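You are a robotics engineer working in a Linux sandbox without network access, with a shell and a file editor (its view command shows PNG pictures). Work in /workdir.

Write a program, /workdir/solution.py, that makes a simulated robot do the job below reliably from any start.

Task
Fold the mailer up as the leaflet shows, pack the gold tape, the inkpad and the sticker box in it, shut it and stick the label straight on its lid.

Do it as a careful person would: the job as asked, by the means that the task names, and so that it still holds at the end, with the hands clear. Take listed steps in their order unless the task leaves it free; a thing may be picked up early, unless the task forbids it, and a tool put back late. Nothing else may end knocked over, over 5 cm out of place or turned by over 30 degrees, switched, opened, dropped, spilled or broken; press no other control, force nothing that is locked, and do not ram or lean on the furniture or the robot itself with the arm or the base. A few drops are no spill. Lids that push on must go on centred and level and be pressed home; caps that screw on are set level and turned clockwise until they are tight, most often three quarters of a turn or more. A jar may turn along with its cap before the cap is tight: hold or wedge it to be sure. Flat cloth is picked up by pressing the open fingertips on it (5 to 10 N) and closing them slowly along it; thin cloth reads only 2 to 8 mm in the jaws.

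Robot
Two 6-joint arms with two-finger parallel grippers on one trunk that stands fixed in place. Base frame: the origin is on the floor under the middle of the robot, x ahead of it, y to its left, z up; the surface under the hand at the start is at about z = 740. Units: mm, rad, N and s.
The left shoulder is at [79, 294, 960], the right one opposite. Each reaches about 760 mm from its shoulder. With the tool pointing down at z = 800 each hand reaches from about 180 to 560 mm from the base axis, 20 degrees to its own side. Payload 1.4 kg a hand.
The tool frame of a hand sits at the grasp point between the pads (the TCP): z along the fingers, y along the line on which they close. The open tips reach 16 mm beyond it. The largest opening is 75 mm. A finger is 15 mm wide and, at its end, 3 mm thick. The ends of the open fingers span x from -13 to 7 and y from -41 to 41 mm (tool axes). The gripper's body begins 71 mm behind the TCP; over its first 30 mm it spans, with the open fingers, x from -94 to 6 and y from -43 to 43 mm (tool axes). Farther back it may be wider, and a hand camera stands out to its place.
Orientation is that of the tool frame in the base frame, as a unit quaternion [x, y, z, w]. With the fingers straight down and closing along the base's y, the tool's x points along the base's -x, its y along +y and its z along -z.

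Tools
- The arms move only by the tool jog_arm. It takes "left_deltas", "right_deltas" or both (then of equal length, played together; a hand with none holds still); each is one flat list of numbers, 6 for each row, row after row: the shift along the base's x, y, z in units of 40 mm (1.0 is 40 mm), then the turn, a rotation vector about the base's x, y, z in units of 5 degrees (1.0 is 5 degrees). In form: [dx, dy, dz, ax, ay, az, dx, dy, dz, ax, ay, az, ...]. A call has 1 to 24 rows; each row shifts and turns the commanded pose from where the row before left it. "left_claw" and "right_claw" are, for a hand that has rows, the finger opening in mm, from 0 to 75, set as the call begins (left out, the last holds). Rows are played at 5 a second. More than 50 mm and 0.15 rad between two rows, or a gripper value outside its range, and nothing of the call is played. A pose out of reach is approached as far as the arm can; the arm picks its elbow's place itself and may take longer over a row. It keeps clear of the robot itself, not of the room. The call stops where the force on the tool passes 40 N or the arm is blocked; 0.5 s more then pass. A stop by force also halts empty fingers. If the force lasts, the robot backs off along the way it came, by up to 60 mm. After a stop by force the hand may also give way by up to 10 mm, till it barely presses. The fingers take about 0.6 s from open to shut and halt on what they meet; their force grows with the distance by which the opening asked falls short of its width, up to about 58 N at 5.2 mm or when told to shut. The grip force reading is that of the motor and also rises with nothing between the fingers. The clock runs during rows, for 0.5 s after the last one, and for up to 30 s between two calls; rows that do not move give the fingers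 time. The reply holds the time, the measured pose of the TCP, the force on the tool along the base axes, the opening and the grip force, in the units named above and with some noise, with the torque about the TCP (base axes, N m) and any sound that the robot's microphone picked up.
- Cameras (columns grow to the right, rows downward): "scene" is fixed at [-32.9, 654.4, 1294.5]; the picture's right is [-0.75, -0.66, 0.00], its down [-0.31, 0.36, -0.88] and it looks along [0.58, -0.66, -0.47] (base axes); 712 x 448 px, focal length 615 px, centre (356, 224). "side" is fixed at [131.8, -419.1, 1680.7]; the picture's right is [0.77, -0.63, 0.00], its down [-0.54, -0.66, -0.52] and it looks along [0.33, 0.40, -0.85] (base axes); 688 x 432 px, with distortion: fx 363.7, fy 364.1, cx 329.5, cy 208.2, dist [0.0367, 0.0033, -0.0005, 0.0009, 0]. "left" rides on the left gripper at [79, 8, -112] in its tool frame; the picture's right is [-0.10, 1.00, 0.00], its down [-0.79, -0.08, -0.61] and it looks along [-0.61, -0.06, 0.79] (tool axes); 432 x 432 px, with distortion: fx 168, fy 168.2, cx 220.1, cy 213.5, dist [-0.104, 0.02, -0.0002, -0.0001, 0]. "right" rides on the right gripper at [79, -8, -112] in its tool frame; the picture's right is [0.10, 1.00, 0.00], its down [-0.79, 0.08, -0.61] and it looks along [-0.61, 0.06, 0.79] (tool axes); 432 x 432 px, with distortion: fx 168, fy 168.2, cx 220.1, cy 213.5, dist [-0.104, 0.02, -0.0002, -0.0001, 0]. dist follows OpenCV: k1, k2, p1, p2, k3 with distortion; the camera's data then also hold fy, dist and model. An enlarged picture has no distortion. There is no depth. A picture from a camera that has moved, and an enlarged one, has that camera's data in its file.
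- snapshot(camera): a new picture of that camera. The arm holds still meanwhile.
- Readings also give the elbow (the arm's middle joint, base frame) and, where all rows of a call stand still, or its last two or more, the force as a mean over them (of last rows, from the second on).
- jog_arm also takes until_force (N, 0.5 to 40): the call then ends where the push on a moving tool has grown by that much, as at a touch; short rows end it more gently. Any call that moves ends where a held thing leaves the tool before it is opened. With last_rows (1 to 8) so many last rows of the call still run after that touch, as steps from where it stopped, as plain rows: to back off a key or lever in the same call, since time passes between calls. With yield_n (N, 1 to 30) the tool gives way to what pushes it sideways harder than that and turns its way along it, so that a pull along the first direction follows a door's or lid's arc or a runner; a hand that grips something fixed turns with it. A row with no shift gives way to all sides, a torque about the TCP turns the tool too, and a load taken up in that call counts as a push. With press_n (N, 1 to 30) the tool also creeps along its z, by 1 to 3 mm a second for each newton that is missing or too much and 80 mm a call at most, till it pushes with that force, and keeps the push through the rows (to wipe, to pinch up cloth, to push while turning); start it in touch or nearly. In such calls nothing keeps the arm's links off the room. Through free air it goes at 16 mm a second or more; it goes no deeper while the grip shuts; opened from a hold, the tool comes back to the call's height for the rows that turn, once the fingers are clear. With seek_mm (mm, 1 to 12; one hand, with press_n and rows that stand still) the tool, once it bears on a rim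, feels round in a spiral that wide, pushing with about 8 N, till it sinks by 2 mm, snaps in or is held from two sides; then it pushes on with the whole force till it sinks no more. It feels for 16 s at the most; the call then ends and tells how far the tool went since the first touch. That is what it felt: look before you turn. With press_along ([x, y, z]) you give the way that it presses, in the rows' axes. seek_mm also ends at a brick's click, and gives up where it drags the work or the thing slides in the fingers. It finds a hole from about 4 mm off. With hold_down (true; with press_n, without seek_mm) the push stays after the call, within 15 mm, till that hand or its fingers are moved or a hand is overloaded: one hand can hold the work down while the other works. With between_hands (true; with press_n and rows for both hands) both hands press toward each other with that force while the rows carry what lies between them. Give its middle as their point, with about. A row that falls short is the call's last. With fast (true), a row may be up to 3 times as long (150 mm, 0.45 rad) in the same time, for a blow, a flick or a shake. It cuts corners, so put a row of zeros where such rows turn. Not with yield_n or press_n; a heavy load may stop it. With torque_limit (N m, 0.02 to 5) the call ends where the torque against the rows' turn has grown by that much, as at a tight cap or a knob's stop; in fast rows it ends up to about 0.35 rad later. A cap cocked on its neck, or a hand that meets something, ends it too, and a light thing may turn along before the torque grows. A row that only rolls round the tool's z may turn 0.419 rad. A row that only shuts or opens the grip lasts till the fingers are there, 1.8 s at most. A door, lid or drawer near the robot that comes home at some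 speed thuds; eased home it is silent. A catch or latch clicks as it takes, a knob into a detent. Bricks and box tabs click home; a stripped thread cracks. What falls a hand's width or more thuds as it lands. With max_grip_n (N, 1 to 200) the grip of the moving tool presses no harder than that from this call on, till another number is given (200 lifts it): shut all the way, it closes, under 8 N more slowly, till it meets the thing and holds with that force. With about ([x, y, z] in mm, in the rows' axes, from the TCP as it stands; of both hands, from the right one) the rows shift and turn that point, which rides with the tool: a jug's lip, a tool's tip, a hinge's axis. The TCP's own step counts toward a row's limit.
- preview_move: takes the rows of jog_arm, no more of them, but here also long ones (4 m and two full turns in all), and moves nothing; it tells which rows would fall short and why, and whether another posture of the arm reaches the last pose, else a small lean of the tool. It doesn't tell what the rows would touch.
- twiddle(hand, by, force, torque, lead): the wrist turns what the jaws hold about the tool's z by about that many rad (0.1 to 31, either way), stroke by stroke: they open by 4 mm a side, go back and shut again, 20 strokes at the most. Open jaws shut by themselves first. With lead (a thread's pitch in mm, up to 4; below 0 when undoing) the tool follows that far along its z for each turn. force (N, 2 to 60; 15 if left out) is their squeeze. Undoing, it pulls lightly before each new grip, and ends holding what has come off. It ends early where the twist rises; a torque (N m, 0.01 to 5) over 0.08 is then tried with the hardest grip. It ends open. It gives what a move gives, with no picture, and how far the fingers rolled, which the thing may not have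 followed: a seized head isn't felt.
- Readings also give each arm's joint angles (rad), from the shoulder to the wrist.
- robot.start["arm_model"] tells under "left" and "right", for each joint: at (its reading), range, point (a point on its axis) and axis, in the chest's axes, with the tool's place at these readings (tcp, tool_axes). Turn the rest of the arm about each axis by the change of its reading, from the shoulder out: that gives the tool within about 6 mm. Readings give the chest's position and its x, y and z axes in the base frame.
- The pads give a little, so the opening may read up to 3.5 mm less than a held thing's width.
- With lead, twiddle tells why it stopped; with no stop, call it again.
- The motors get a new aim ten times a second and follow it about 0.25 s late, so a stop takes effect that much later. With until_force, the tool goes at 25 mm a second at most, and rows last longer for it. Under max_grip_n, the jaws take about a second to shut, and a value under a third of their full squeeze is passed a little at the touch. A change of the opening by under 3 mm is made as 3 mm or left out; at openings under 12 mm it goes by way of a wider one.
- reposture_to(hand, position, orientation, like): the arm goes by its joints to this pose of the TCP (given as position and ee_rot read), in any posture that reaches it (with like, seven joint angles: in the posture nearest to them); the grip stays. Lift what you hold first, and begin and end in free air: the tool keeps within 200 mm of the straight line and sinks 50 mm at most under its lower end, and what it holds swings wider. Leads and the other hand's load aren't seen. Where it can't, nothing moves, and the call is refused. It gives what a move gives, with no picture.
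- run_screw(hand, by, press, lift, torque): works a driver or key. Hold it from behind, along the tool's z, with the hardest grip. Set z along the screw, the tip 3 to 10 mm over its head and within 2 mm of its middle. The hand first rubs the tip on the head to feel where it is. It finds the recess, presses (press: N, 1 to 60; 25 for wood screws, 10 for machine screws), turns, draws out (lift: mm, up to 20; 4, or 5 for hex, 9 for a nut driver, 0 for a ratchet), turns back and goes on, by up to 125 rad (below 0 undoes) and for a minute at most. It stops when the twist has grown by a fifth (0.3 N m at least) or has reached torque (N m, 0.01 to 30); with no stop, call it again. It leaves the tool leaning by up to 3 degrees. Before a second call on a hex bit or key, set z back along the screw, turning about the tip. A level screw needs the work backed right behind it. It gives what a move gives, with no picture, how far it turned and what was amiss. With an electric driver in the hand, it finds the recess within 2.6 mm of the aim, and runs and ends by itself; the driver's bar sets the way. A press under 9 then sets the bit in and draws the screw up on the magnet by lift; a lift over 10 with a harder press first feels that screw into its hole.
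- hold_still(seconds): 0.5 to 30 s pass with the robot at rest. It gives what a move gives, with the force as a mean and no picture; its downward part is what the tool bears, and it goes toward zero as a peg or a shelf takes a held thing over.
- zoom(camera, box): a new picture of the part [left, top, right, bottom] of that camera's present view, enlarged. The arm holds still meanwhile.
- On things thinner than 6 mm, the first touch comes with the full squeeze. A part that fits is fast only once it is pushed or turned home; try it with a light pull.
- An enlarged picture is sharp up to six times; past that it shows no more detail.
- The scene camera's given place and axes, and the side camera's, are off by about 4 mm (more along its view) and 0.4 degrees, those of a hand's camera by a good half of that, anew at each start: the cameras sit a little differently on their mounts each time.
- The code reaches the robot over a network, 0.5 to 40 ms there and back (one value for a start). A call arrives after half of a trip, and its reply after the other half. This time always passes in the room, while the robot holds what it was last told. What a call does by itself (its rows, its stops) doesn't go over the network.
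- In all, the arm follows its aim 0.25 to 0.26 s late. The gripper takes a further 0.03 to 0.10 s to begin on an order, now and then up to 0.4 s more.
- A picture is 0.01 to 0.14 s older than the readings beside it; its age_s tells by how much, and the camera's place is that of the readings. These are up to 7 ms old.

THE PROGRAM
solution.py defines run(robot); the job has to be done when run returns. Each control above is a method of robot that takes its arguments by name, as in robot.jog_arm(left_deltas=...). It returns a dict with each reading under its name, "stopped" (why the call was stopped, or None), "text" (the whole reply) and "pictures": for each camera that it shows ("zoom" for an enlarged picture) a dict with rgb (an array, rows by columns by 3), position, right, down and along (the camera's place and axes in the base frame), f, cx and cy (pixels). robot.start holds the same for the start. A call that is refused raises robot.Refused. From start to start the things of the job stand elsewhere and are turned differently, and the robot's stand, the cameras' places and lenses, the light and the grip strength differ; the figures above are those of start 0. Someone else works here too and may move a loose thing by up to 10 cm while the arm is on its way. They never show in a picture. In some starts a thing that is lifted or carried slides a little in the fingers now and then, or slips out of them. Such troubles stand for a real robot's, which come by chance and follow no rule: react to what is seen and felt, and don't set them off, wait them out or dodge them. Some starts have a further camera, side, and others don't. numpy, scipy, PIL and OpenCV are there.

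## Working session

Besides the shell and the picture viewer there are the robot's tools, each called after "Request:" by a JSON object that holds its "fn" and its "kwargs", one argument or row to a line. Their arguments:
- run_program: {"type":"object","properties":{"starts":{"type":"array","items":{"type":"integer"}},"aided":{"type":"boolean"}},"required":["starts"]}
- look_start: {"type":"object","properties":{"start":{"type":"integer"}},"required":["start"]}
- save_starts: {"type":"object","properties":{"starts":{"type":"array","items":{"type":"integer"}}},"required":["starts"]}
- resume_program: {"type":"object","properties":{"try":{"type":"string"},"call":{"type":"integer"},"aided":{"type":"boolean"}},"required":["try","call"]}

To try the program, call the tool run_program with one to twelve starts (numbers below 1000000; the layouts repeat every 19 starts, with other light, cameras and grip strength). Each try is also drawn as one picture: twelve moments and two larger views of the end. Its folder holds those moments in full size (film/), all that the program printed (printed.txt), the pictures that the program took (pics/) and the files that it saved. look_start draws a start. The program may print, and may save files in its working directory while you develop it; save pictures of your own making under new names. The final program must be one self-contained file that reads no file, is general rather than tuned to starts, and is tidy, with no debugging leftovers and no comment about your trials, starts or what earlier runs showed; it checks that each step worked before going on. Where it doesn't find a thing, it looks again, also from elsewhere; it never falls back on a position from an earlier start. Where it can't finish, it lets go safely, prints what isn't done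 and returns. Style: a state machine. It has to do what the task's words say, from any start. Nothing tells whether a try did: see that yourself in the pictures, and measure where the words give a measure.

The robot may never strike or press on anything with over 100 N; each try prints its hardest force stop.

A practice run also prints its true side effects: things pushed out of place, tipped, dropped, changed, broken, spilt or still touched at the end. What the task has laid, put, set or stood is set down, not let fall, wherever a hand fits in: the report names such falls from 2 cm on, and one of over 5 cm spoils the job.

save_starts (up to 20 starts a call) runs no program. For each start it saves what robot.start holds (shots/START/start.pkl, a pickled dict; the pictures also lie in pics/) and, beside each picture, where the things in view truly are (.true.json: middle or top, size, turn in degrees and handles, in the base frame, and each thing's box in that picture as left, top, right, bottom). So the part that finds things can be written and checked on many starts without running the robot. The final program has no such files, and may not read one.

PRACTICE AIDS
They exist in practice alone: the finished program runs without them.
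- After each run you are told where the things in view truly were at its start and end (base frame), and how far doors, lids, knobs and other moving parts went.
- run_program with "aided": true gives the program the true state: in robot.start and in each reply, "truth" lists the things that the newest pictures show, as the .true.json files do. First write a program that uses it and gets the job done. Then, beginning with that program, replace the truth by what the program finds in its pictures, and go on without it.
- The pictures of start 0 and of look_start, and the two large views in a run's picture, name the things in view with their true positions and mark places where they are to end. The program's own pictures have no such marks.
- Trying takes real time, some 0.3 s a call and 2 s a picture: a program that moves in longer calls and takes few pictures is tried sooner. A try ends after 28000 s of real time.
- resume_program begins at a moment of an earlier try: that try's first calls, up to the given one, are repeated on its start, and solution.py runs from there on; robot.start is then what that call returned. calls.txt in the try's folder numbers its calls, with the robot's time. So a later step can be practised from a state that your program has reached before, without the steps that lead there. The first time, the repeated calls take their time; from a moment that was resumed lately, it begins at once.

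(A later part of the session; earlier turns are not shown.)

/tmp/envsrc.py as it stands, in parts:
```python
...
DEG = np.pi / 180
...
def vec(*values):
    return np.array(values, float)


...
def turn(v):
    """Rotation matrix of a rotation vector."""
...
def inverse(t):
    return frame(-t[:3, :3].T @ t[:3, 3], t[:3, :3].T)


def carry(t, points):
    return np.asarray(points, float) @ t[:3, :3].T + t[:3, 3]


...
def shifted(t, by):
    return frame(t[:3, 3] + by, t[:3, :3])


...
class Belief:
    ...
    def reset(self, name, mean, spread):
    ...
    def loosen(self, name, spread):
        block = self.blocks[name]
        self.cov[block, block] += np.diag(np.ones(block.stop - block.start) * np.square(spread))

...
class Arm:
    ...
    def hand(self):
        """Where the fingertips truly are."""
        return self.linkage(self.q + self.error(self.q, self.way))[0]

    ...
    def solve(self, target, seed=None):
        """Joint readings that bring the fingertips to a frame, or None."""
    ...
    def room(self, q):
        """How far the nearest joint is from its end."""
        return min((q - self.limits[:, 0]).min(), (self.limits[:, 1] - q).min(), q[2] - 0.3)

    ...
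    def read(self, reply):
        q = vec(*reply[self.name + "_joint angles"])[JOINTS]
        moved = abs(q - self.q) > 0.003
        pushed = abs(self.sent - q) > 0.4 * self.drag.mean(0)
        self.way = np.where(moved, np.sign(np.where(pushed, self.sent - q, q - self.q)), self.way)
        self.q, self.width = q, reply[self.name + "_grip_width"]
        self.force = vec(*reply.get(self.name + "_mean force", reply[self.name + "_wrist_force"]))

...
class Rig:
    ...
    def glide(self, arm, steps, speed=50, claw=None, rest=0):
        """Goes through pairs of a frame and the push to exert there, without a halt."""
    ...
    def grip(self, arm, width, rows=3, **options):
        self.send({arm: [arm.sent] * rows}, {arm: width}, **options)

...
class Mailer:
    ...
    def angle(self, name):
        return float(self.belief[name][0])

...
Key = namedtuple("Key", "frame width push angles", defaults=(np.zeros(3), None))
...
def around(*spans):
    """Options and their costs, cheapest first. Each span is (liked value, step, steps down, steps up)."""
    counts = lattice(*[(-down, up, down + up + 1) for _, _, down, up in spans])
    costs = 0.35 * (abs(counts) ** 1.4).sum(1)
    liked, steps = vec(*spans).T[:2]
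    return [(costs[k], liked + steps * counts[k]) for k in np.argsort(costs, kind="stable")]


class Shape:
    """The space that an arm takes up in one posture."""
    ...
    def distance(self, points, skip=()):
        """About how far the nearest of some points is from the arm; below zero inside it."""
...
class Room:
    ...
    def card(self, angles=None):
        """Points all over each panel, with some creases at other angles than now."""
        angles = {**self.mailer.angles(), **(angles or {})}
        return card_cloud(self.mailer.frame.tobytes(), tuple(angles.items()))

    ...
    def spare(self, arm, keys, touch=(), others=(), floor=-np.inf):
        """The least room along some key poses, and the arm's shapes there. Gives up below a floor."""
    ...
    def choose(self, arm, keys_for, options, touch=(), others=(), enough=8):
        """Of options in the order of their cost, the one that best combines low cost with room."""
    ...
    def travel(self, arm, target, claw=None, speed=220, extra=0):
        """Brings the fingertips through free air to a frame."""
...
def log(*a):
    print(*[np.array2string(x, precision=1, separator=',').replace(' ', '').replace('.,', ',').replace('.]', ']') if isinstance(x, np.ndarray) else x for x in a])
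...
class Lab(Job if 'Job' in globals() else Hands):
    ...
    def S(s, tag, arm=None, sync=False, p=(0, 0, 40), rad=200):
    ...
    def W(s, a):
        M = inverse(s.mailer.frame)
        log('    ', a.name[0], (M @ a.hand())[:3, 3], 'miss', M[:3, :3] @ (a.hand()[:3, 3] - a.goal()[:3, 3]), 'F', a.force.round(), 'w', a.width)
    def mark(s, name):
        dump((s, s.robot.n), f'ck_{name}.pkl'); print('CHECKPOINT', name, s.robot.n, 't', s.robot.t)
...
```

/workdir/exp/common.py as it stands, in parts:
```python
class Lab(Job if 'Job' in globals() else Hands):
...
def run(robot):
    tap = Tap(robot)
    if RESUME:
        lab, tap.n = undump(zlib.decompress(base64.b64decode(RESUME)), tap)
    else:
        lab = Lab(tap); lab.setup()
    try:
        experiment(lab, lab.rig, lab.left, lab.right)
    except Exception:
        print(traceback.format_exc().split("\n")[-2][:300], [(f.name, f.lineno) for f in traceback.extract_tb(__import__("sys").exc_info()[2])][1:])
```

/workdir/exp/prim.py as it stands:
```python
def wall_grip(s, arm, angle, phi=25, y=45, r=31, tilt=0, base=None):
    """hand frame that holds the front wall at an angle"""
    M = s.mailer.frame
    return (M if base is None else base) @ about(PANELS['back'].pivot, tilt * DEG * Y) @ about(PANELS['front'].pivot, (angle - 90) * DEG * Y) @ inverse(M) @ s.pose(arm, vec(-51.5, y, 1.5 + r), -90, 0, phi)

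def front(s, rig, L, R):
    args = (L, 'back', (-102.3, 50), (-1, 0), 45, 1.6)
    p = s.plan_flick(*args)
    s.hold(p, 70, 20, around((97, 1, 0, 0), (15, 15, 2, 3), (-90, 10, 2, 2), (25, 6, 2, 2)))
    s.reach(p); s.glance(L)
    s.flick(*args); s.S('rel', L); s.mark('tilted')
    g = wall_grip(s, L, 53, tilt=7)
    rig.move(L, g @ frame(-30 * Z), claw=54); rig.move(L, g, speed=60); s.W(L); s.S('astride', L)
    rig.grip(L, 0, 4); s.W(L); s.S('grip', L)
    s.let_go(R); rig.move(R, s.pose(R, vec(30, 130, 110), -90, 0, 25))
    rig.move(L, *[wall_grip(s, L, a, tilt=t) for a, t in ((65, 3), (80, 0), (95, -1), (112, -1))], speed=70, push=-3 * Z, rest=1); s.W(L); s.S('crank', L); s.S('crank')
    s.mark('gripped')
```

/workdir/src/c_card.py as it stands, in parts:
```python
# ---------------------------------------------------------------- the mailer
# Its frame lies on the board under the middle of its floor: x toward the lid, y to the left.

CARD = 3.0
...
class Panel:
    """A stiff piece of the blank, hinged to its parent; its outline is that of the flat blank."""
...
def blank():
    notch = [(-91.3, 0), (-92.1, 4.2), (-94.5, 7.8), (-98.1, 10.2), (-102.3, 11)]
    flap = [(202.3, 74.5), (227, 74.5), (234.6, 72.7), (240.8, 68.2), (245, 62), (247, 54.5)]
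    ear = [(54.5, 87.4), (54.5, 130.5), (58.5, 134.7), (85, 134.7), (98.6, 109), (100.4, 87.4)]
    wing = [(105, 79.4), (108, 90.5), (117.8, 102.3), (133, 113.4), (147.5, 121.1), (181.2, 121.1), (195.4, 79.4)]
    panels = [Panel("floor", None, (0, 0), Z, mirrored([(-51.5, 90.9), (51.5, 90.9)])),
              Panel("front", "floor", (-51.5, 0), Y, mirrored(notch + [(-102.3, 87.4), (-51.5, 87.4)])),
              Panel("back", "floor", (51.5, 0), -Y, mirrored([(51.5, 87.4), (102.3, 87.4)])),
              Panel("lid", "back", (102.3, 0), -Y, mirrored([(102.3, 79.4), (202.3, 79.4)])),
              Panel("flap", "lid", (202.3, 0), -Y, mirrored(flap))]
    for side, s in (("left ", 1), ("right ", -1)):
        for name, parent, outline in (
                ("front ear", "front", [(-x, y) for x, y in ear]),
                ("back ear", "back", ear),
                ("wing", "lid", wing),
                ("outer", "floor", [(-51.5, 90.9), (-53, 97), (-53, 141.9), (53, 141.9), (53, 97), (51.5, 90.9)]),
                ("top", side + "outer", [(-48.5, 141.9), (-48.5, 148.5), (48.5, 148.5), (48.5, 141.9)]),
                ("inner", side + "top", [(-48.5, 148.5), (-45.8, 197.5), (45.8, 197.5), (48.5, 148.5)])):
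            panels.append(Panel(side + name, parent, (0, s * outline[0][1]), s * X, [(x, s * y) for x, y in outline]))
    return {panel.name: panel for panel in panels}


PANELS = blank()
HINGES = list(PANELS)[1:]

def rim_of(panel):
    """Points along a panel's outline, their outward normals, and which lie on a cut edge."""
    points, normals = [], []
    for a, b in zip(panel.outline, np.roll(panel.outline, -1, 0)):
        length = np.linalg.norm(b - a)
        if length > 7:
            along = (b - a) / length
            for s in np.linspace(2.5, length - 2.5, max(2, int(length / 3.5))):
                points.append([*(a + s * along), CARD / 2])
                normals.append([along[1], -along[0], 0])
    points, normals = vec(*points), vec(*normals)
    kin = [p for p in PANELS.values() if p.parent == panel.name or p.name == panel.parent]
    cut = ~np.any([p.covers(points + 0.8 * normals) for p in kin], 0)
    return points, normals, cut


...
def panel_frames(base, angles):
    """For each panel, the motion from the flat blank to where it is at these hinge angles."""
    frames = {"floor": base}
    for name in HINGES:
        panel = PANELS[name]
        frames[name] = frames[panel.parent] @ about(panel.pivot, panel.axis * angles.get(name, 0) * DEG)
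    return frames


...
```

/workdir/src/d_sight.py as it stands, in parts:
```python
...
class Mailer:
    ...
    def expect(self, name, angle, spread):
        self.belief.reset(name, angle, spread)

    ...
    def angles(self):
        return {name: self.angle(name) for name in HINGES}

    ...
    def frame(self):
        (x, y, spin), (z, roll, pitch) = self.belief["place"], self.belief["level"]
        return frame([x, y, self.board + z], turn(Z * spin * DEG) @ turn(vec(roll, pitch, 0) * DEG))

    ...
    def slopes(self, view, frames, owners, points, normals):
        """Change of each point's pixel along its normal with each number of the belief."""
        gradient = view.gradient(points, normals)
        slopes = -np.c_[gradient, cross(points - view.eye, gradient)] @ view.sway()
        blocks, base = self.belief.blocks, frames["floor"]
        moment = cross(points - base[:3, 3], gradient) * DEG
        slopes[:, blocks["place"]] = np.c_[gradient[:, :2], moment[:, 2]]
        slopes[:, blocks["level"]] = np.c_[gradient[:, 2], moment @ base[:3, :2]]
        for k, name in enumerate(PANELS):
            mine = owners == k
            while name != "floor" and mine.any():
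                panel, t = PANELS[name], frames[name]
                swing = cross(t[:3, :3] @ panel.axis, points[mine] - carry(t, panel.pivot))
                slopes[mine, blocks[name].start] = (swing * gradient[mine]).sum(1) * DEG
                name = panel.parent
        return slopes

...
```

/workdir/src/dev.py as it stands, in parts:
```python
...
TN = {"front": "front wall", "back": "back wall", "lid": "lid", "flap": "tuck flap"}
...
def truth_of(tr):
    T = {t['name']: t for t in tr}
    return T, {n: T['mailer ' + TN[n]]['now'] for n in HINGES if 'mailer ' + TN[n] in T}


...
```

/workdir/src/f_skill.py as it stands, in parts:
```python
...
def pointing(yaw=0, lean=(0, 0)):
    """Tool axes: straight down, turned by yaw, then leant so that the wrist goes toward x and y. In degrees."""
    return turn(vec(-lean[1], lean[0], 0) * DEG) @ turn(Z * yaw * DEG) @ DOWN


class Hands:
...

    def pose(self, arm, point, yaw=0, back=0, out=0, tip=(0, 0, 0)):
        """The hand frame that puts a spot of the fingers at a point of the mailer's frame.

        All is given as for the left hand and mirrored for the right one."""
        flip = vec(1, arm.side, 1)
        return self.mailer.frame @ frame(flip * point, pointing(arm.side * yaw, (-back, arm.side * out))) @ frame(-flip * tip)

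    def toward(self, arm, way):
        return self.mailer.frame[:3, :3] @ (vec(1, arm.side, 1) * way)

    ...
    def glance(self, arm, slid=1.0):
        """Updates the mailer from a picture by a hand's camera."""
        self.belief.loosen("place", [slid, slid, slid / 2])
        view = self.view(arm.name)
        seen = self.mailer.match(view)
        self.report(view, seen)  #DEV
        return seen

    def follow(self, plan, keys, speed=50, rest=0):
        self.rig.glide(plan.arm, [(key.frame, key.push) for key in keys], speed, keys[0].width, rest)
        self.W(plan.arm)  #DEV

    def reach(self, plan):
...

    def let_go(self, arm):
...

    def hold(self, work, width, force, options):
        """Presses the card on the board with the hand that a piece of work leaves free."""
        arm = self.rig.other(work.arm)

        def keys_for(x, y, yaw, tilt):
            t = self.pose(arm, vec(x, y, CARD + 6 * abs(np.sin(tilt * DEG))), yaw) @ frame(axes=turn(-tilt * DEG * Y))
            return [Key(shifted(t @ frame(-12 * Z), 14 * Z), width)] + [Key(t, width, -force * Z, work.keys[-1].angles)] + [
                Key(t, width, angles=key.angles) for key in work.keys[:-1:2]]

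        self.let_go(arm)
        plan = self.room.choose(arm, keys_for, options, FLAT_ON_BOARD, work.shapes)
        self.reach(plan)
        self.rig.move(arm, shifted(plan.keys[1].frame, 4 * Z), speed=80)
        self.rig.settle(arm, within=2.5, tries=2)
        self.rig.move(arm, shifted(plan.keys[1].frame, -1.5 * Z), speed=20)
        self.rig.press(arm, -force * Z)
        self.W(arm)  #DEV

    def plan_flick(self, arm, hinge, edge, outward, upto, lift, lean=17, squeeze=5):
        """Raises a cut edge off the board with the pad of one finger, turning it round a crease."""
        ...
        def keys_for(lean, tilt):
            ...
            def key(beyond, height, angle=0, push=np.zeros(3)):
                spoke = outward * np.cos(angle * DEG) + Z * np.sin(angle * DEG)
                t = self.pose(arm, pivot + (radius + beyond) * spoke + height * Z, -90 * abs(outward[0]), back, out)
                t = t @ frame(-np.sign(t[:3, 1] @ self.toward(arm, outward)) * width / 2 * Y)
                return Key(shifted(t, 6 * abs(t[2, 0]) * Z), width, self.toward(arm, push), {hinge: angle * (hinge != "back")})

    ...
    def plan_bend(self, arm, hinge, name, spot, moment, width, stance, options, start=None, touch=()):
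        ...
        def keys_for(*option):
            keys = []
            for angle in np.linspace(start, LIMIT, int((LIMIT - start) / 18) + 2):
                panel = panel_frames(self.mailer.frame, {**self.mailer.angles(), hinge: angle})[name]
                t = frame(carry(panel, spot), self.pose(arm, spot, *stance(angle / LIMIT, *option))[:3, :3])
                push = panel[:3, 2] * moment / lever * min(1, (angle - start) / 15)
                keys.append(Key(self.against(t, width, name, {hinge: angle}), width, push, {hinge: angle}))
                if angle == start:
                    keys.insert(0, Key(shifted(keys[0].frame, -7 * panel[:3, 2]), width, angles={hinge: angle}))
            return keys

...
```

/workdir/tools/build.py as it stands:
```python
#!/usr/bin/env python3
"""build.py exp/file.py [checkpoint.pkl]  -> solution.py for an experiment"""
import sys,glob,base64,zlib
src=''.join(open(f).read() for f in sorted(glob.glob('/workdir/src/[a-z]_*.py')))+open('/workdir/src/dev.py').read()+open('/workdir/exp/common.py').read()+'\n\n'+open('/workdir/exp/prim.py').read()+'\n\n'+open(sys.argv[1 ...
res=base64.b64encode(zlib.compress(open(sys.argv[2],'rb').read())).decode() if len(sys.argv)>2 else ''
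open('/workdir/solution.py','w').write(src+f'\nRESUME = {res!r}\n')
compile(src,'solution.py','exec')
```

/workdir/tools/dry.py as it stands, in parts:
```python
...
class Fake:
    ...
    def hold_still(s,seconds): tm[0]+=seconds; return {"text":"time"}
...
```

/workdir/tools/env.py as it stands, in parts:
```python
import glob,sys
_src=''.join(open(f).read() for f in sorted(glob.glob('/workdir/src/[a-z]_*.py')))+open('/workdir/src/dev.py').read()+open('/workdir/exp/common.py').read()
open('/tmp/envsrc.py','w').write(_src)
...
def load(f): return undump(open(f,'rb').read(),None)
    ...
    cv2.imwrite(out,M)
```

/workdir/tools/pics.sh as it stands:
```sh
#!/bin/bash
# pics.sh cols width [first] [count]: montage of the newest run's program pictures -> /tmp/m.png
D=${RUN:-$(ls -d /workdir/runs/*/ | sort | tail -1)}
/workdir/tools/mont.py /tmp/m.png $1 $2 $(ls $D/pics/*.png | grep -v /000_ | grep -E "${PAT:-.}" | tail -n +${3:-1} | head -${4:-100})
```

```bash
cd /workdir
python3 - <<'E'
s=open('src/c_card.py').read()
s=s.replace('Panel("floor", None, (0, 0), Z,','Panel("floor", None, (51.5, 0), Y,').replace('Panel("back", "floor",','Panel("back", None,')
s=s.replace("HINGES = list(PANELS)[1:]","HINGES = list(PANELS)")
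s=s.replace("if p.parent == panel.name or p.name == panel.parent]","if p.parent == panel.name or p.name == (panel.parent or \"floor\")]\n    kin += [PANELS[\"back\"]] * (panel.name == \"floor\")")
s=s.replace('''frames = {"floor": base}''','''frames = {None: base}''')
s=s.replace("# Its frame lies on the board under the middle of its floor: x toward the lid, y to the left.","# Its frame lies on the board under the middle of its floor: x toward the lid, y to the left.\n# The floor and the back wall are both reckoned as hinged to the board, along the crease that they share.")
open('src/c_card.py','w').write(s)
s=open('src/d_sight.py').read()
s=s.replace('frames["floor"]\n','frames[None]\n').replace('while name != "floor" and mine.any()','while name and mine.any()')
open('src/d_sight.py','w').write(s)
s=open('src/dev.py').read()
s=s.replace("for n in HINGES if 'mailer ' + TN[n] in T}","for n in TN if 'mailer ' + TN[n] in T}")
open('src/dev.py','w').write(s)
s=open('exp/common.py').read()
s=s.replace("    else:\n        lab = Lab(tap)","        if 'floor' not in lab.belief.blocks: lab.mailer.expect('floor', 0, .05)\n    else:\n        lab = Lab(tap)")
open('exp/common.py','w').write(s)
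s=open('src/f_skill.py').read()
s=s.replace('''    def pose(self, arm, point, yaw=0, back=0, out=0, tip=(0, 0, 0)):''','''    def pose(self, arm, point, yaw=0, back=0, out=0, tip=(0, 0, 0), pitch=0):''')
s=s.replace('''        return self.mailer.frame @ frame(flip * point, pointing(arm.side * yaw, (-back, arm.side * out))) @ frame(-flip * tip)
''','''        axes = turn(pitch * DEG * Y) @ pointing(arm.side * yaw, (-back, arm.side * out))
        return self.mailer.frame @ frame(flip * point, axes) @ frame(-flip * tip)

    def spot(self, arm, name, angles, x, y, z=CARD / 2):
        """Where in the mailer's frame a spot of a panel is at some angles, as for the left hand."""
        flip = vec(1, arm.side, 1)
        return flip * carry(panel_frames(np.eye(4), {**self.mailer.angles(), **angles})[name], flip * [x, y, z])
''')
s=s.replace('{hinge: angle * (hinge != "back")}','{hinge: angle}')
open('src/f_skill.py','w').write(s)
E
cat > /tmp/a.py <<'E'
exec(open('/workdir/tools/env.py').read())
s,n=load('/workdir/runs/027_start3/ck_cal.pkl'); s.mailer.expect('floor',0,.05); s.mailer.expect('front',84,1)
L=s.left
for k in ('feeder','label'): s.room.blocks.pop(k)
for x,y in ((350,0),(400,0),(400,80)):
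  s.belief.reset('place',[x,y,0],.1)
  for r,yy in ((100,100),(120,70),(170,58)):
    for phi in (25,40,55,70):
        row=[]
        for th,tool in ((50,50),(50,65),(50,80),(50,90),(70,70),(70,80),(90,90),(115,115),(140,140),(145,145)):
            A={'back':min(th,140)}
            t=s.pose(L,s.spot(L,'back',{'back':th},51.5+r,yy),-90,0,phi,pitch=90-tool)
            v=s.room.spare(L,[Key(t,3 if th==tool else 70,angles=A)],('lid','flap','left wing'))[0]
            row.append('   -  ' if v<-99 else '%3.0f%-3s'%(v,s.room.tight[0][:2]))
        print(x,y,r,phi,''.join(row))
E
python3 /tmp/a.py
```

```text
350 0 100 25    -     -   -2wo   6wo   1wo  18wo   1wo   1wo   1wo  -7wo 
350 0 100 40    -   15wo  18wo  23wo  13wo  19wo  13wo  13wo    -     -  
350 0 100 55    -   26wo  22wo  24wo  20wo  29wo  20wo  20wo    -     -  
350 0 100 70  13bo   9bo  10bo  14bo  20jo  23jo  24wo  23bo    -     -  
350 0 120 25    -     -   -0wo   6wo   1wo  22wo   1wo   1wo   1wo  -5wo 
350 0 120 40    -    6jo   9wo  14wo   2wo  22wo   2wo   2wo  -5jo    -  
350 0 120 55    -   17wo  20wo  24wo  10wo  22wo  10wo  10wo    -     -  
350 0 120 70   3wo  19jo  24jo  24wo   3wo  24jo   3wo   3wo    -     -  
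350 0 170 25    -     -     -   36wo    -   14jo  31wo  31wo  21jo   2tr 
350 0 170 40    -     -   29jo  36wo  10jo  33wo  33wo  33wo  -2jo    -  
350 0 170 55    -    4jo  35wo  36wo  34wo  35wo  34wo  34jo    -     -  
350 0 170 70   4jo  19jo  24jo  28jo  21jo  25jo  31jo  22jo    -     -  
400 0 100 25    -     -   -2wo   6wo    -   18wo   1wo   1wo   1wo  -7wo 
400 0 100 40    -     -   18wo  23wo  13wo  19wo  13wo  13wo   4jo  -5jo 
400 0 100 55    -    6jo  22wo  24wo  20wo  29wo  20wo  20wo   1jo    -  
400 0 100 70    -    9bo  10bo  14bo  20jo  22jo  24wo  23bo    -     -  
400 0 120 25    -     -     -    6wo    -   18jo   1wo   1wo   1wo  -5wo 
400 0 120 40    -     -    9wo  15wo   2wo  22wo   2wo   2wo   2wo   2jo 
400 0 120 55    -     -   20wo  24wo  10wo  22wo  10wo  10wo   2jo    -  
400 0 120 70    -   19jo  23jo  24wo   3wo  24jo   3wo   3wo    -     -  
400 0 170 25    -     -     -     -     -     -   31wo  31wo  25jo  17jo 
400 0 170 40    -     -     -   36wo    -   17jo  33wo  33wo   6jo  -2jo 
400 0 170 55    -     -   22jo  36wo  14jo  35wo  34wo  34wo  -6jo    -  
400 0 170 70    -     -   24jo  27jo  21jo  24jo  29jo  34wo    -     -  
400 80 100 25    -     -   -2wo   6wo    -   18wo   1wo   1wo  -4jo    -  
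400 80 100 40    -     -   18wo  23wo   3jo  19wo  13wo  13wo    -     -  
400 80 100 55    -     -   22wo  24wo   7jo  29wo  20wo  20wo   0jo  -6jo 
400 80 100 70    -     -   10bo  14bo   1jo  19jo  15jo   6jo  -1jo  -1jo 
400 80 120 25    -     -   -0wo   6wo    -   20jo   1wo   1wo  -1jo    -  
400 80 120 40    -     -    9wo  14wo  -2jo  22wo   2wo   2wo    -     -  
400 80 120 55    -     -   20wo  24wo   9jo  22wo  10wo  10wo    -     -  
400 80 120 70    -     -   23jo  23jo   3wo  23jo   3wo   3wo   3wo   1jo 
400 80 170 25    -     -     -   15jo    -     -   31wo  31wo   0jo    -  
400 80 170 40    -     -     -   31jo    -    8jo  33wo  33wo    -     -  
400 80 170 55    -     -   -0jo  36wo    -   20jo  34wo  34wo    -     -  
400 80 170 70    -     -   12jo  23jo  -1jo  22jo  23jo  24jo    -     -  
```

```bash
cd /workdir && python3 - <<'E'
s=open('src/f_skill.py').read()
old=s[s.index("    def hold("):s.index("        self.let_go(arm)\n        plan")]
new='''    def hold(self, works, width, force, options):
        """Presses the card on the board with the hand that some pieces of work leave free."""
        arm = self.rig.other(works[0].arm)
        states = [key.angles for work in works for key in work.keys[::-2] if key.angles]

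        def keys_for(x, y, yaw, tilt):
            t = self.pose(arm, vec(x, y, CARD + 6 * abs(np.sin(tilt * DEG))), yaw) @ frame(axes=turn(-tilt * DEG * Y))
            return [Key(shifted(t @ frame(-12 * Z), 14 * Z), width), Key(t, width, -force * Z)] + [
                Key(t, width, angles=angles) for angles in states]

'''
s=s.replace(old,new).replace("FLAT_ON_BOARD, work.shapes)","FLAT_ON_BOARD, sum((work.shapes for work in works), []))")
open('src/f_skill.py','w').write(s)
E
cat > src/g_job.py <<'E'


# ---------------------------------------------------------------- the job

class Job(Hands):
    """The steps of the job."""

    def front_key(self, arm, y, out, angle, tilt=0, push=(0, 0, 0), width=CARD):
        """The hand astride the front wall, with the wall and the floor at some angles."""
        angles = {"front": angle, "floor": tilt}
        t = self.pose(arm, self.spot(arm, "front", angles, -82.5, y), -90, 0, out, pitch=angle + tilt - 90)
        return Key(t, width, self.toward(arm, push), angles)

    def plan_hoist(self, arm, tilt):
        """Takes the front wall's raised edge and lifts the floor upright by it."""
        def keys_for(y, out, angle):
            astride = self.front_key(arm, y, out, angle - tilt, tilt, width=54)._replace(angles={"floor": tilt})
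            keys = [astride._replace(frame=astride.frame @ frame(-35 * Z)), astride]
            for share in np.linspace(0, 1, 7):
                up = tilt + share * (88 - tilt)
                push = 1.9 * (share > 0) * vec(np.sin(up * DEG), 0, np.cos(up * DEG))
                keys.append(self.front_key(arm, y, out, angle + share * (94 - angle) - up, up, push, 0))
            return keys

        return self.room.choose(arm, keys_for, around((45, 12, 1, 2), (25, 6, 2, 2), (62, 5, 1, 3)), ("front",))

    def raise_front(self, arm):
        flick = arm, "floor", (-102.3, 50), (-1, 0), 45, 1.6
        works = [self.plan_flick(*flick), self.plan_hoist(arm, 12)]
        self.hold(works, 70, 20, around((103, 4, 1, 2), (15, 15, 2, 3), (-90, 10, 2, 2), (31, 6, 2, 2)))
        self.reach(works[0])
        self.glance(arm)
        self.flick(*flick)
        self.mailer.expect("floor", 13, 6)
        self.glance(arm)
        self.mark('tilted')  #DEV
        plan = self.plan_hoist(arm, self.mailer.angle("floor"))
        self.reach(plan)
        self.follow(plan, plan.keys[1:2], 60)
        self.rig.grip(arm, 0, 4)
        self.follow(plan, plan.keys[2:], 70, 1)
        self.S('hoisted')  #DEV
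        self.robot.hold_still(seconds=5)
        self.follow(plan, [key._replace(push=0 * Z) for key in plan.keys[-2:4:-1]], 90)
        other = self.rig.other(arm)
        self.let_go(other)
        self.room.travel(other, self.pose(other, vec(0, 250, 170), -60, 0, 10))
        self.S('free')  #DEV
        keys = [self.front_key(arm, 45, 25, a, t, (-1 * (t <= 0), 0, -3 * (t <= 0)), 0) for a, t in ((45, 30), (65, 12), (85, 0), (100, -1), (112, -1))]
        self.follow(plan, keys, 70, 1)
        self.mailer.expect("floor", 0, 1)
        self.mailer.expect("back", 48, 8)
        self.mailer.expect("front", 106, 4)
        self.belief.loosen("lid", 3)
        self.glance(arm, 8)
        self.mark('gripped')  #DEV
E
echo "" > exp/prim.py; cat > exp/e1.py <<'E'
def experiment(s, rig, L, R):
    s.raise_front(L); s.S('end')
E
tools/build.py exp/e1.py runs/027_start3/ck_cal.pkl && tools/dry.py 3
```

```text
plan l [17,0] room 7 table 1
plan l [45,25,62] room 21 work 5
no plan (np.float64(-26.0), ('card', 7), [103.0, 15.0, -90.0, 31.0]) (np.float64(-15.0), ('card', 7), [99.0, 45.0, -90.0, 31.0])
sol.Trouble: the right hand has no room for this [('experiment', 1348), ('raise_front', 1193), ('hold', 1066), ('choose', 949)]
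dry done 0 s; cpu 36
```

```bash
cd /workdir && cat > /tmp/a.py <<'E'
exec(open('/workdir/tools/env.py').read())
s,n=load('/workdir/runs/027_start3/ck_cal.pkl'); s.mailer.expect('floor',0,.05)
R=s.right
for x,y,yaw,tilt,fw in ((100,30,-90,31,0),(100,30,-90,20,0),(100,60,-90,10,0),(100,30,-90,20,10),(120,30,-90,20,0),(100,30,-90,31,10)):
    t = s.pose(R, vec(x, y, CARD + 6 * abs(np.sin(tilt * DEG))), yaw,-fw) @ frame(axes=turn(-tilt * DEG * Y))
    q=R.solve(t)
    if q is None: print('no');continue
    S=Shape(R,q,70)
    print(x,y,tilt,fw,[ (up,round(min(S.distance(p) for n,p in s.room.card({'floor':up,'front':94-up}).items() if n not in('lid','back','right wing')))) for up in (60,70,80,88)], carry(inverse(s.mailer.frame),S.balls[[4,6,7,9]]).round().tolist())
E
python3 /tmp/a.py
```

```text
100 30 31 0 [(60, 6), (70, -10), (80, -21), (88, -20)] [[14.0, -128.0, 295.0], [82.0, -94.0, 256.0], [100.0, -86.0, 185.0], [40.0, -116.0, 166.0]]
100 30 20 0 [(60, 10), (70, -6), (80, -17), (88, -16)] [[17.0, -98.0, 290.0], [88.0, -57.0, 264.0], [100.0, -51.0, 191.0], [40.0, -85.0, 179.0]]
100 60 10 0 [(60, 11), (70, -1), (80, -11), (88, -10)] [[22.0, -93.0, 283.0], [94.0, -51.0, 265.0], [100.0, -48.0, 191.0], [40.0, -83.0, 185.0]]
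no
no
no
```

```bash
cd /workdir && python3 - <<'E'
s=open('src/g_job.py').read()
s=s.replace("np.linspace(0, 1, 7):\n                up = tilt + share * (88 - tilt)","np.linspace(0, 1, 6):\n                up = tilt + share * (68 - tilt)").replace("(94 - angle)","(72 - angle)")
s=s.replace("plan.keys[-2:4:-1]","plan.keys[-2:3:-1]").replace("((45, 30), (65, 12),","((48, 24), (68, 10),")
open('src/g_job.py','w').write(s)
E
tools/build.py exp/e1.py runs/027_start3/ck_cal.pkl && tools/dry.py 3
```

```text
plan l [17,0] room 7 table 1
plan l [45,25,62] room 21 work 3
plan r [107,15,-90,37] room 9 card 7
plan l [11,0] room 7 table 1
plan l [17,0] room 7 table 1
plan l [45,25,62] room 21 work 3
dry done 53 s; cpu 1
```

Request:
{"fn": "resume_program", "kwargs": {
  "try": "027_start3",
  "call": 11,
  "aided": true
}}

```text
start 3: the program ran to its end; ended at 70 s after 41 calls; force stops 0; side effects: none; picture: runs/040_start3/film.png
truly, at the start (base frame, mm): mailer middle [411.0, 23.0, 753.0], turned -89.0 degrees; gold tape middle [512.0, 368.0, 760.0], turned -58.0 degrees; mailer inside top [415.0, 23.0, 755.0], turned -89.0 degrees; inkpad middle [635.0, 299.0, 760.0], turned -61.0 degrees; sticker box middle [556.0, 181.0, 760.0], turned 89.0 degrees; label middle [520.0, -266.0, 827.0], turned -89.0 degrees; mailer right front ear middle [337.0, -88.0, 753.0], turned to -0.0 degrees (shut 90.0, open 0.0); mailer front wall middle [334.0, 21.0, 753.0], turned to 0.0 degrees (shut 90.0, open 0.0); mailer right outer wall middle [413.0, -94.0, 753.0], turned to 0.0 degrees (shut 90.0, open 0.0); mailer right wall top middle [413.0, -123.0, 753.0], turned to -0.0 degrees (shut 90.0, open 0.0); mailer right inner wall middle [414.0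, -151.0, 753.0], turned to -0.0 degrees (shut 90.0, open 0.0); mailer left front ear middle [334.0, 131.0, 753.0], turned to -0.0 degrees (shut 90.0, open 0.0); mailer right back ear middle [488.0, -86.0, 753.0], turned to 0.0 degrees (shut 90.0, open 0.0); mailer back wall middle [488.0, 24.0, 753.0], turned to -0.0 degrees (shut 90.0, open 0.0); blue project board middle [484.0, 24.0, 746.0], turned -89.0 degrees; mailer left outer wall middle [409.0, 139.0, 753.0], turned to 0.0 degrees (shut 90.0, open 0.0)
truly, at the end (base frame, mm): mailer middle [411.0, 23.0, 753.0], turned -89.0 degrees; gold tape middle [512.0, 368.0, 760.0], turned -58.0 degrees; mailer inside top [415.0, 23.0, 755.0], turned -89.0 degrees; inkpad middle [635.0, 299.0, 760.0], turned -61.0 degrees; sticker box middle [556.0, 181.0, 760.0], turned 89.0 degrees; label middle [520.0, -266.0, 827.0], turned -89.0 degrees; mailer left front ear middle [334.0, 132.0, 754.0], turned to -0.0 degrees (shut 90.0, open 0.0); mailer front wall middle [334.0, 22.0, 754.0], turned to 0.6 degrees (shut 90.0, open 0.0); mailer left outer wall middle [410.0, 140.0, 754.0], turned to 1.0 degrees (shut 90.0, open 0.0); mailer left wall top middle [410.0, 168.0, 754.0], turned to -0.0 degrees (shut 90.0, open 0.0); mailer left inner wall middle [409.0, 196.0, 755.0], turned to -0.0 degrees (shut 90.0, open 0.0); mailer left back ear middle [485.0, 133.0, 758.0], turned to 0.0 degrees (shut 90.0, open 0.0); mailer back wall middle [488.0, 24.0, 758.0], turned to 10.7 degrees (shut 90.0, open 0.0); blue project board middle [484.0, 24.0, 746.0], turned -89.0 degrees; mailer right front ear middle [336.0, -87.0, 754.0], turned to -0.0 degrees (shut 90.0, open 0.0); mailer right outer wall middle [412.0, -93.0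, 754.0], turned to 1.0 degrees (shut 90.0, open 0.0)
truly, parts that move: mailer right front ear turns from 90 (shut) to 0 (open) degrees: -0 at the start, -0 to -0 on the way, -0 at the end; mailer front wall turns from 90 (shut) to 0 (open) degrees: 0 at the start, 0 to 5 on the way, 0.6 at the end; mailer right outer wall turns from 90 (shut) to 0 (open) degrees: 0 at the start, 0 to 1.9 on the way, 1 at the end; mailer right wall top turns from 90 (shut) to 0 (open) degrees: -0 at the start, -0 to -0 on the way, -0 at the end; mailer right inner wall turns from 90 (shut) to 0 (open) degrees: -0 at the start, -0 to -0 on the way, -0 at the end; mailer left front ear turns from 90 (shut) to 0 (open) degrees: -0 at the start, -0 to -0 on the way, -0 at the end; mailer right back ear turns from 90 (shut) to 0 (open) degrees: 0 at the start, 0 to 0 on the way, 0 at the end; mailer back wall turns from 90 (shut) to 0 (open) degrees: -0 at the start, -0 to 41.5 on the way, 10.7 at the end
plan l [17,0] room 7 table 1
plan l [45,25,62] room 21 work 3
plan r [107,15,-90,37] room 9 card 7
     r [104.8,-19.5,2.3] miss [-2.2,-4.5,-2.8] F [2,-0,20] w 70.0
#17 saw left (147, 154)  err [0.3,-0.3,-0]
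plan l [11,0] room 7 table 2
     l [-94.2,52.7,3] miss [-3.1,2.7,1.7] F [-0,-1,6] w 30.4
     l [-85.7,52.6,3.5] miss [-0.1,2.6,2.1] F [-5,1,5] w 30.6
     l [-84.9,53.2,4.7] miss [0.6,3.2,-1.1] F [-5,0,-1] w 30.8
     l [-84.2,53.3,7.3] miss [1.2,3.3,-3.4] F [-4,-0,-3] w 30.8
plan l [17,0] room 7 table 3
     l [-94.3,52.2,4.7] miss [-2.9,2.2,1.8] F [-2,-0,6] w 30.4
     l [-86.4,51.9,5.3] miss [-0.4,1.9,2.4] F [-5,1,7] w 30.4
     l [-85.3,53,6.4] miss [0.7,2.9,-0.9] F [-4,0,-2] w 30.8
     l [-84.8,52.2,9.6] miss [0.9,2.2,-2.7] F [-6,0,-2] w 30.8
     l [-84.6,52.9,14.6] miss [0.8,2.9,-2.6] F [-5,0,-3] w 30.8
     l [-84.1,53,22.2] miss [0.6,3,-1.9] F [-4,1,-2] w 30.8
     l [-78,53.2,51.9] miss [-1.2,3.2,-4.4] F [-5,-0,-2] w 30.8
     l [-66,53.6,80.4] miss [-3.8,3.6,-5.5] F [-5,-0,-2] w 30.8
     l [-43.3,51,108.5] miss [-1.8,1,-3.3] F [-5,2,-0] w 30.6
#36 flicked front=5 back=42 [425,23,788,1,42]
     l [-73.7,47.3,145.7] miss [0.2,-2.7,1.5] F [0,0,-1] w 30.4
#38 saw left (214, 240) back=11(-0) err [-1.4,1.6,-0.3]
CHECKPOINT tilted 38 t 46.8
plan l [45,25,62] room 21 work 3
     l [-66.8,48.4,46.2] miss [-2.8,3.4,-3.5] F [-2,1,1] w 54.2
     l [18.8,41.9,136.1] miss [15.4,-3.1,9.6] F [-3,1,-1] w 0.0
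#43 hoisted back=10 [412,23,763,1,10]
     l [-51.5,47.7,84.5] miss [-5.2,2.7,-3.2] F [3,-1,-1] w 0.0
#49 free back=11 [411,23,753,1,0]
     l [-45.7,51.6,20.6] miss [-5.3,6.6,-8] F [-3,1,1] w 0.0
#51 saw left (23, 81) front=1(106) back=11(48) err [-3.3,1.6,-0.4]
CHECKPOINT gripped 51 t 70.3
#52 end back=11 [411,23,753,1,0]
```

```bash
cd /workdir && python3 - <<'E'
s=open('src/g_job.py').read()
s=s.replace("angles, -82.5, y)","angles, -73, y)")
s=s.replace('''            astride = self.front_key(arm, y, out, angle - tilt, tilt, width=54)._replace(angles={"floor": tilt})
            keys = [astride._replace(frame=astride.frame @ frame(-35 * Z)), astride]
''','''            aside = max(0, 51 * np.sin((angle - tilt) * DEG) - 31) * arm.side
            t = self.front_key(arm, y, out, angle - tilt, tilt).frame
            keys = [Key(t @ frame([0, -aside, -back]), 75, angles={"floor": tilt}) for back in (40, 0)]
''')
s=s.replace('''        self.rig.grip(arm, 0, 4)
        self.follow(plan, plan.keys[2:], 70, 1)''','''        self.follow(plan, plan.keys[2:3], 15, 2)
        self.follow(plan, plan.keys[3:], 70, 1)''')
s=s.replace('''        self.mark('tilted')  #DEV
''','''        self.mark('tilted')  #DEV

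    def raise_front2(self, arm):
''')
open('src/g_job.py','w').write(s)
s=open('src/f_skill.py').read()
s=s.replace('''    def follow(self, plan, keys, speed=50, rest=0):
        self.rig.glide(plan.arm, [(key.frame, key.push) for key in keys], speed, keys[0].width, rest)
        self.W(plan.arm)  #DEV''','''    def follow(self, plan, keys, speed=50, rest=0):
        self.rig.glide(plan.arm, [(key.frame, key.push) for key in keys], speed, keys[0].width, rest)
        if keys[0].width != 30: self.W(plan.arm)  #DEV''')
open('src/f_skill.py','w').write(s)
E
cat > exp/e1.py <<'E'
def experiment(s, rig, L, R):
    log(s.mailer.angle('floor')); s.raise_front2(L); s.S('end')
E
tools/build.py exp/e1.py runs/040_start3/ck_tilted.pkl && tools/dry.py 3
```

```text
11.644515898359272
plan l [45,25,62] room 13 work 3
dry done 22 s; cpu 0
```

Request:
{"fn": "resume_program", "kwargs": {
  "try": "040_start3",
  "call": 38,
  "aided": true
}}

```text
start 3: the program ran to its end; ended at 70 s after 14 calls; force stops 0; side effects: swap box front is still touched; picture: runs/041_start3/film.png
truly, at the start (base frame, mm): mailer middle [411.0, 23.0, 753.0], turned -89.0 degrees; gold tape middle [512.0, 368.0, 760.0], turned -58.0 degrees; mailer inside top [415.0, 23.0, 755.0], turned -89.0 degrees; inkpad middle [635.0, 299.0, 760.0], turned -61.0 degrees; sticker box middle [556.0, 181.0, 760.0], turned 89.0 degrees; label middle [520.0, -266.0, 827.0], turned -89.0 degrees; mailer right front ear middle [337.0, -88.0, 753.0], turned to -0.0 degrees (shut 90.0, open 0.0); mailer front wall middle [334.0, 21.0, 753.0], turned to 0.0 degrees (shut 90.0, open 0.0); mailer right outer wall middle [413.0, -94.0, 753.0], turned to 0.0 degrees (shut 90.0, open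 0.0); mailer right wall top middle [413.0, -123.0, 753.0], turned to -0.0 degrees (shut 90.0, open 0.0); mailer right inner wall middle [414.0, -151.0, 753.0], turned to -0.0 degrees (shut 90.0, open 0.0); mailer left front ear middle [334.0, 131.0, 753.0], turned to -0.0 degrees (shut 90.0, open 0.0); mailer right back ear middle [488.0, -86.0, 753.0], turned to 0.0 degrees (shut 90.0, open 0.0); mailer back wall middle [488.0, 24.0, 753.0], turned to -0.0 degrees (shut 90.0, open 0.0); blue project board middle [484.0, 24.0, 746.0], turned -89.0 degrees; mailer left outer wall middle [409.0, 139.0, 753.0], turned to 0.0 degrees (shut 90.0, open 0.0)
truly, at the end (base frame, mm): mailer middle [430.0, 21.0, 753.0], turned -89.0 degrees; gold tape middle [512.0, 368.0, 760.0], turned -58.0 degrees; mailer inside top [434.0, 21.0, 755.0], turned -89.0 degrees; inkpad middle [635.0, 299.0, 760.0], turned -61.0 degrees; sticker box middle [556.0, 181.0, 760.0], turned 89.0 degrees; label middle [520.0, -266.0, 827.0], turned -89.0 degrees; mailer front wall middle [386.0, 20.0, 778.0], turned to 105.7 degrees (shut 90.0, open 0.0); mailer left front ear middle [383.0, 130.0, 777.0], turned to -0.0 degrees (shut 90.0, open 0.0); mailer left outer wall middle [428.0, 138.0, 754.0], turned to 1.0 degrees (shut 90.0, open 0.0); mailer left wall top middle [428.0, 167.0, 754.0], turned to -0.0 degrees (shut 90.0, open 0.0); blue project board middle [484.0, 24.0, 746.0], turned -89.0 degrees; mailer back wall middle [506.0, 23.0, 763.0], turned to 21.0 degrees (shut 90.0, open 0.0); mailer left back ear middle [502.0, 132.0, 762.0], turned to 0.0 degrees (shut 90.0, open 0.0); mailer left inner wall middle [427.0, 195.0, 755.0], turned to -0.0 degrees (shut 90.0, open 0.0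); mailer right front ear middle [388.0, -89.0, 777.0], turned to -0.0 degrees (shut 90.0, open 0.0); mailer right outer wall middle [433.0, -95.0, 754.0], turned to 1.0 degrees (shut 90.0, open 0.0)
truly, parts that move: mailer right front ear turns from 90 (shut) to 0 (open) degrees: -0 at the start, -0 to -0 on the way, -0 at the end; mailer front wall turns from 90 (shut) to 0 (open) degrees: 0 at the start, 0 to 105.7 on the way, 105.7 at the end; mailer right outer wall turns from 90 (shut) to 0 (open) degrees: 0 at the start, 0 to 3 on the way, 1 at the end; mailer right wall top turns from 90 (shut) to 0 (open) degrees: -0 at the start, -0 to -0 on the way, -0 at the end; mailer right inner wall turns from 90 (shut) to 0 (open) degrees: -0 at the start, -0 to -0 on the way, -0 at the end; mailer left front ear turns from 90 (shut) to 0 (open) degrees: -0 at the start, -0 to -0 on the way, -0 at the end; mailer right back ear turns from 90 (shut) to 0 (open) degrees: 0 at the start, 0 to 0 on the way, 0 at the end; mailer back wall turns from 90 (shut) to 0 (open) degrees: -0 at the start, -0 to 45.2 on the way, 21 at the end
11.644515898359272
plan l [45,25,62] room 13 work 3
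     l [-70.2,48.2,33.6] miss [-3.4,3.2,-3.8] F [-3,1,-0] w 74.8
     l [-66.5,48,35.7] miss [-7,3,-5.6] F [-4,1,1] w 2.4
     l [-24.4,49.2,109.1] miss [-30.7,4.2,-8.4] F [-10,2,4] w 2.4
#43 hoisted front=36 back=44 LO=3 RO=3 [427,24,790,0,45]
     l [-53.9,48.7,75.3] miss [-11.5,3.7,-3.7] F [-1,1,2] w 2.4
#49 free front=40 back=25 [428,23,777,1,26]
     l [-25.3,41.4,34.6] miss [18.5,-3.6,14.8] F [-0,1,10] w 2.4
#51 saw left (83, 138) front=106 back=21 err [-9.3,2.3,1.4]
CHECKPOINT gripped 51 t 70.1
#52 end front=106 back=21 [430,21,753,1,0]
```

```bash
cd /workdir && ls runs/041_start3/pics runs/041_start3/film | tr '\n' ' ' && PAT=zoom tools/pics.sh 2 600 3 2
```

```text
runs/041_start3/film: 00_11s.png 01_17s.png 02_24s.png 03_29s.png 04_34s.png 05_39s.png 06_39s.png 07_45s.png 08_51s.png 09_60s.png 10_67s.png 11_70s.png  runs/041_start3/pics: 048_left.json 048_left.png 054_zoom.json 054_zoom.png 062_zoom.json 062_zoom.png 064_left.json 064_left.png 065_zoom.json 065_zoom.png 
```

View /tmp/m.png

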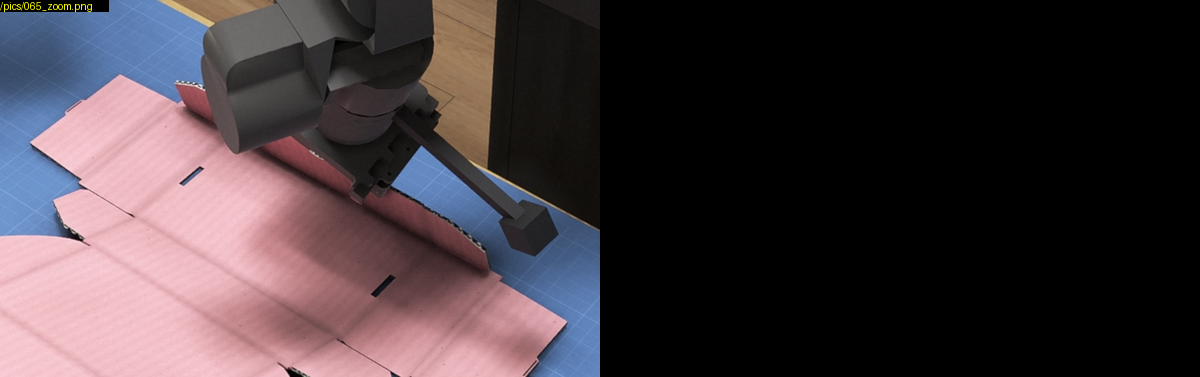

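```bash
cd /workdir && tools/mont.py /tmp/m.png 2 600 runs/041_start3/pics/054_zoom.png runs/041_start3/film/09_60s.png
```

```text
(no output)
```

View /tmp/m.png

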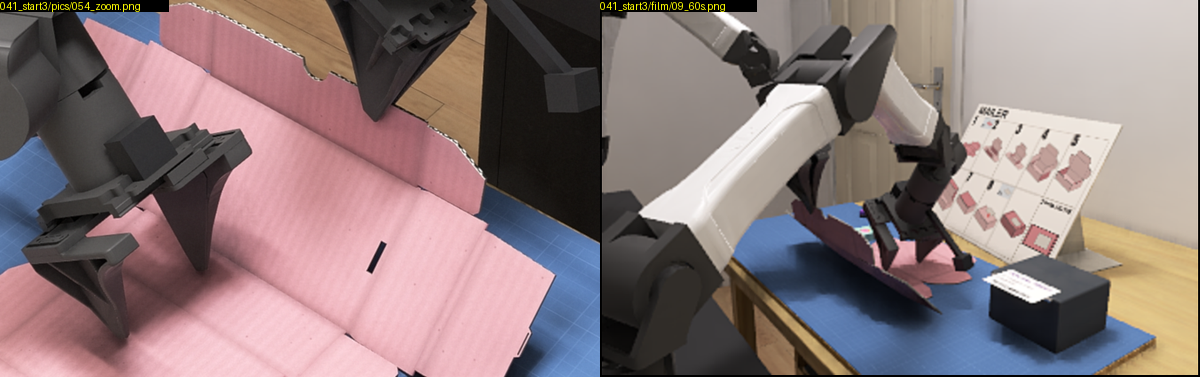

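```bash
cd /workdir && cat > exp/e1.py <<'E'
def experiment(s, rig, L, R):
    plan = s.plan_hoist(L, s.mailer.angle("floor"))
    s.reach(plan)
    s.follow(plan, plan.keys[1:2], 60)
    s.follow(plan, plan.keys[2:3], 15, 2); s.S('g', L)
    for k in plan.keys[3:]:
        s.follow(plan, [k], 70, 1); log(vec(*k.angles.values()).round(), (1000 * (L.sent - L.q)).round(), (1000 * (R.aim - R.q)).round()); s.S('', L)
    s.S('h', 'scene', p=(0, 0, 120), rad=260); s.S('r', R)
E
tools/build.py exp/e1.py runs/040_start3/ck_tilted.pkl
```

```text
(no output)
```

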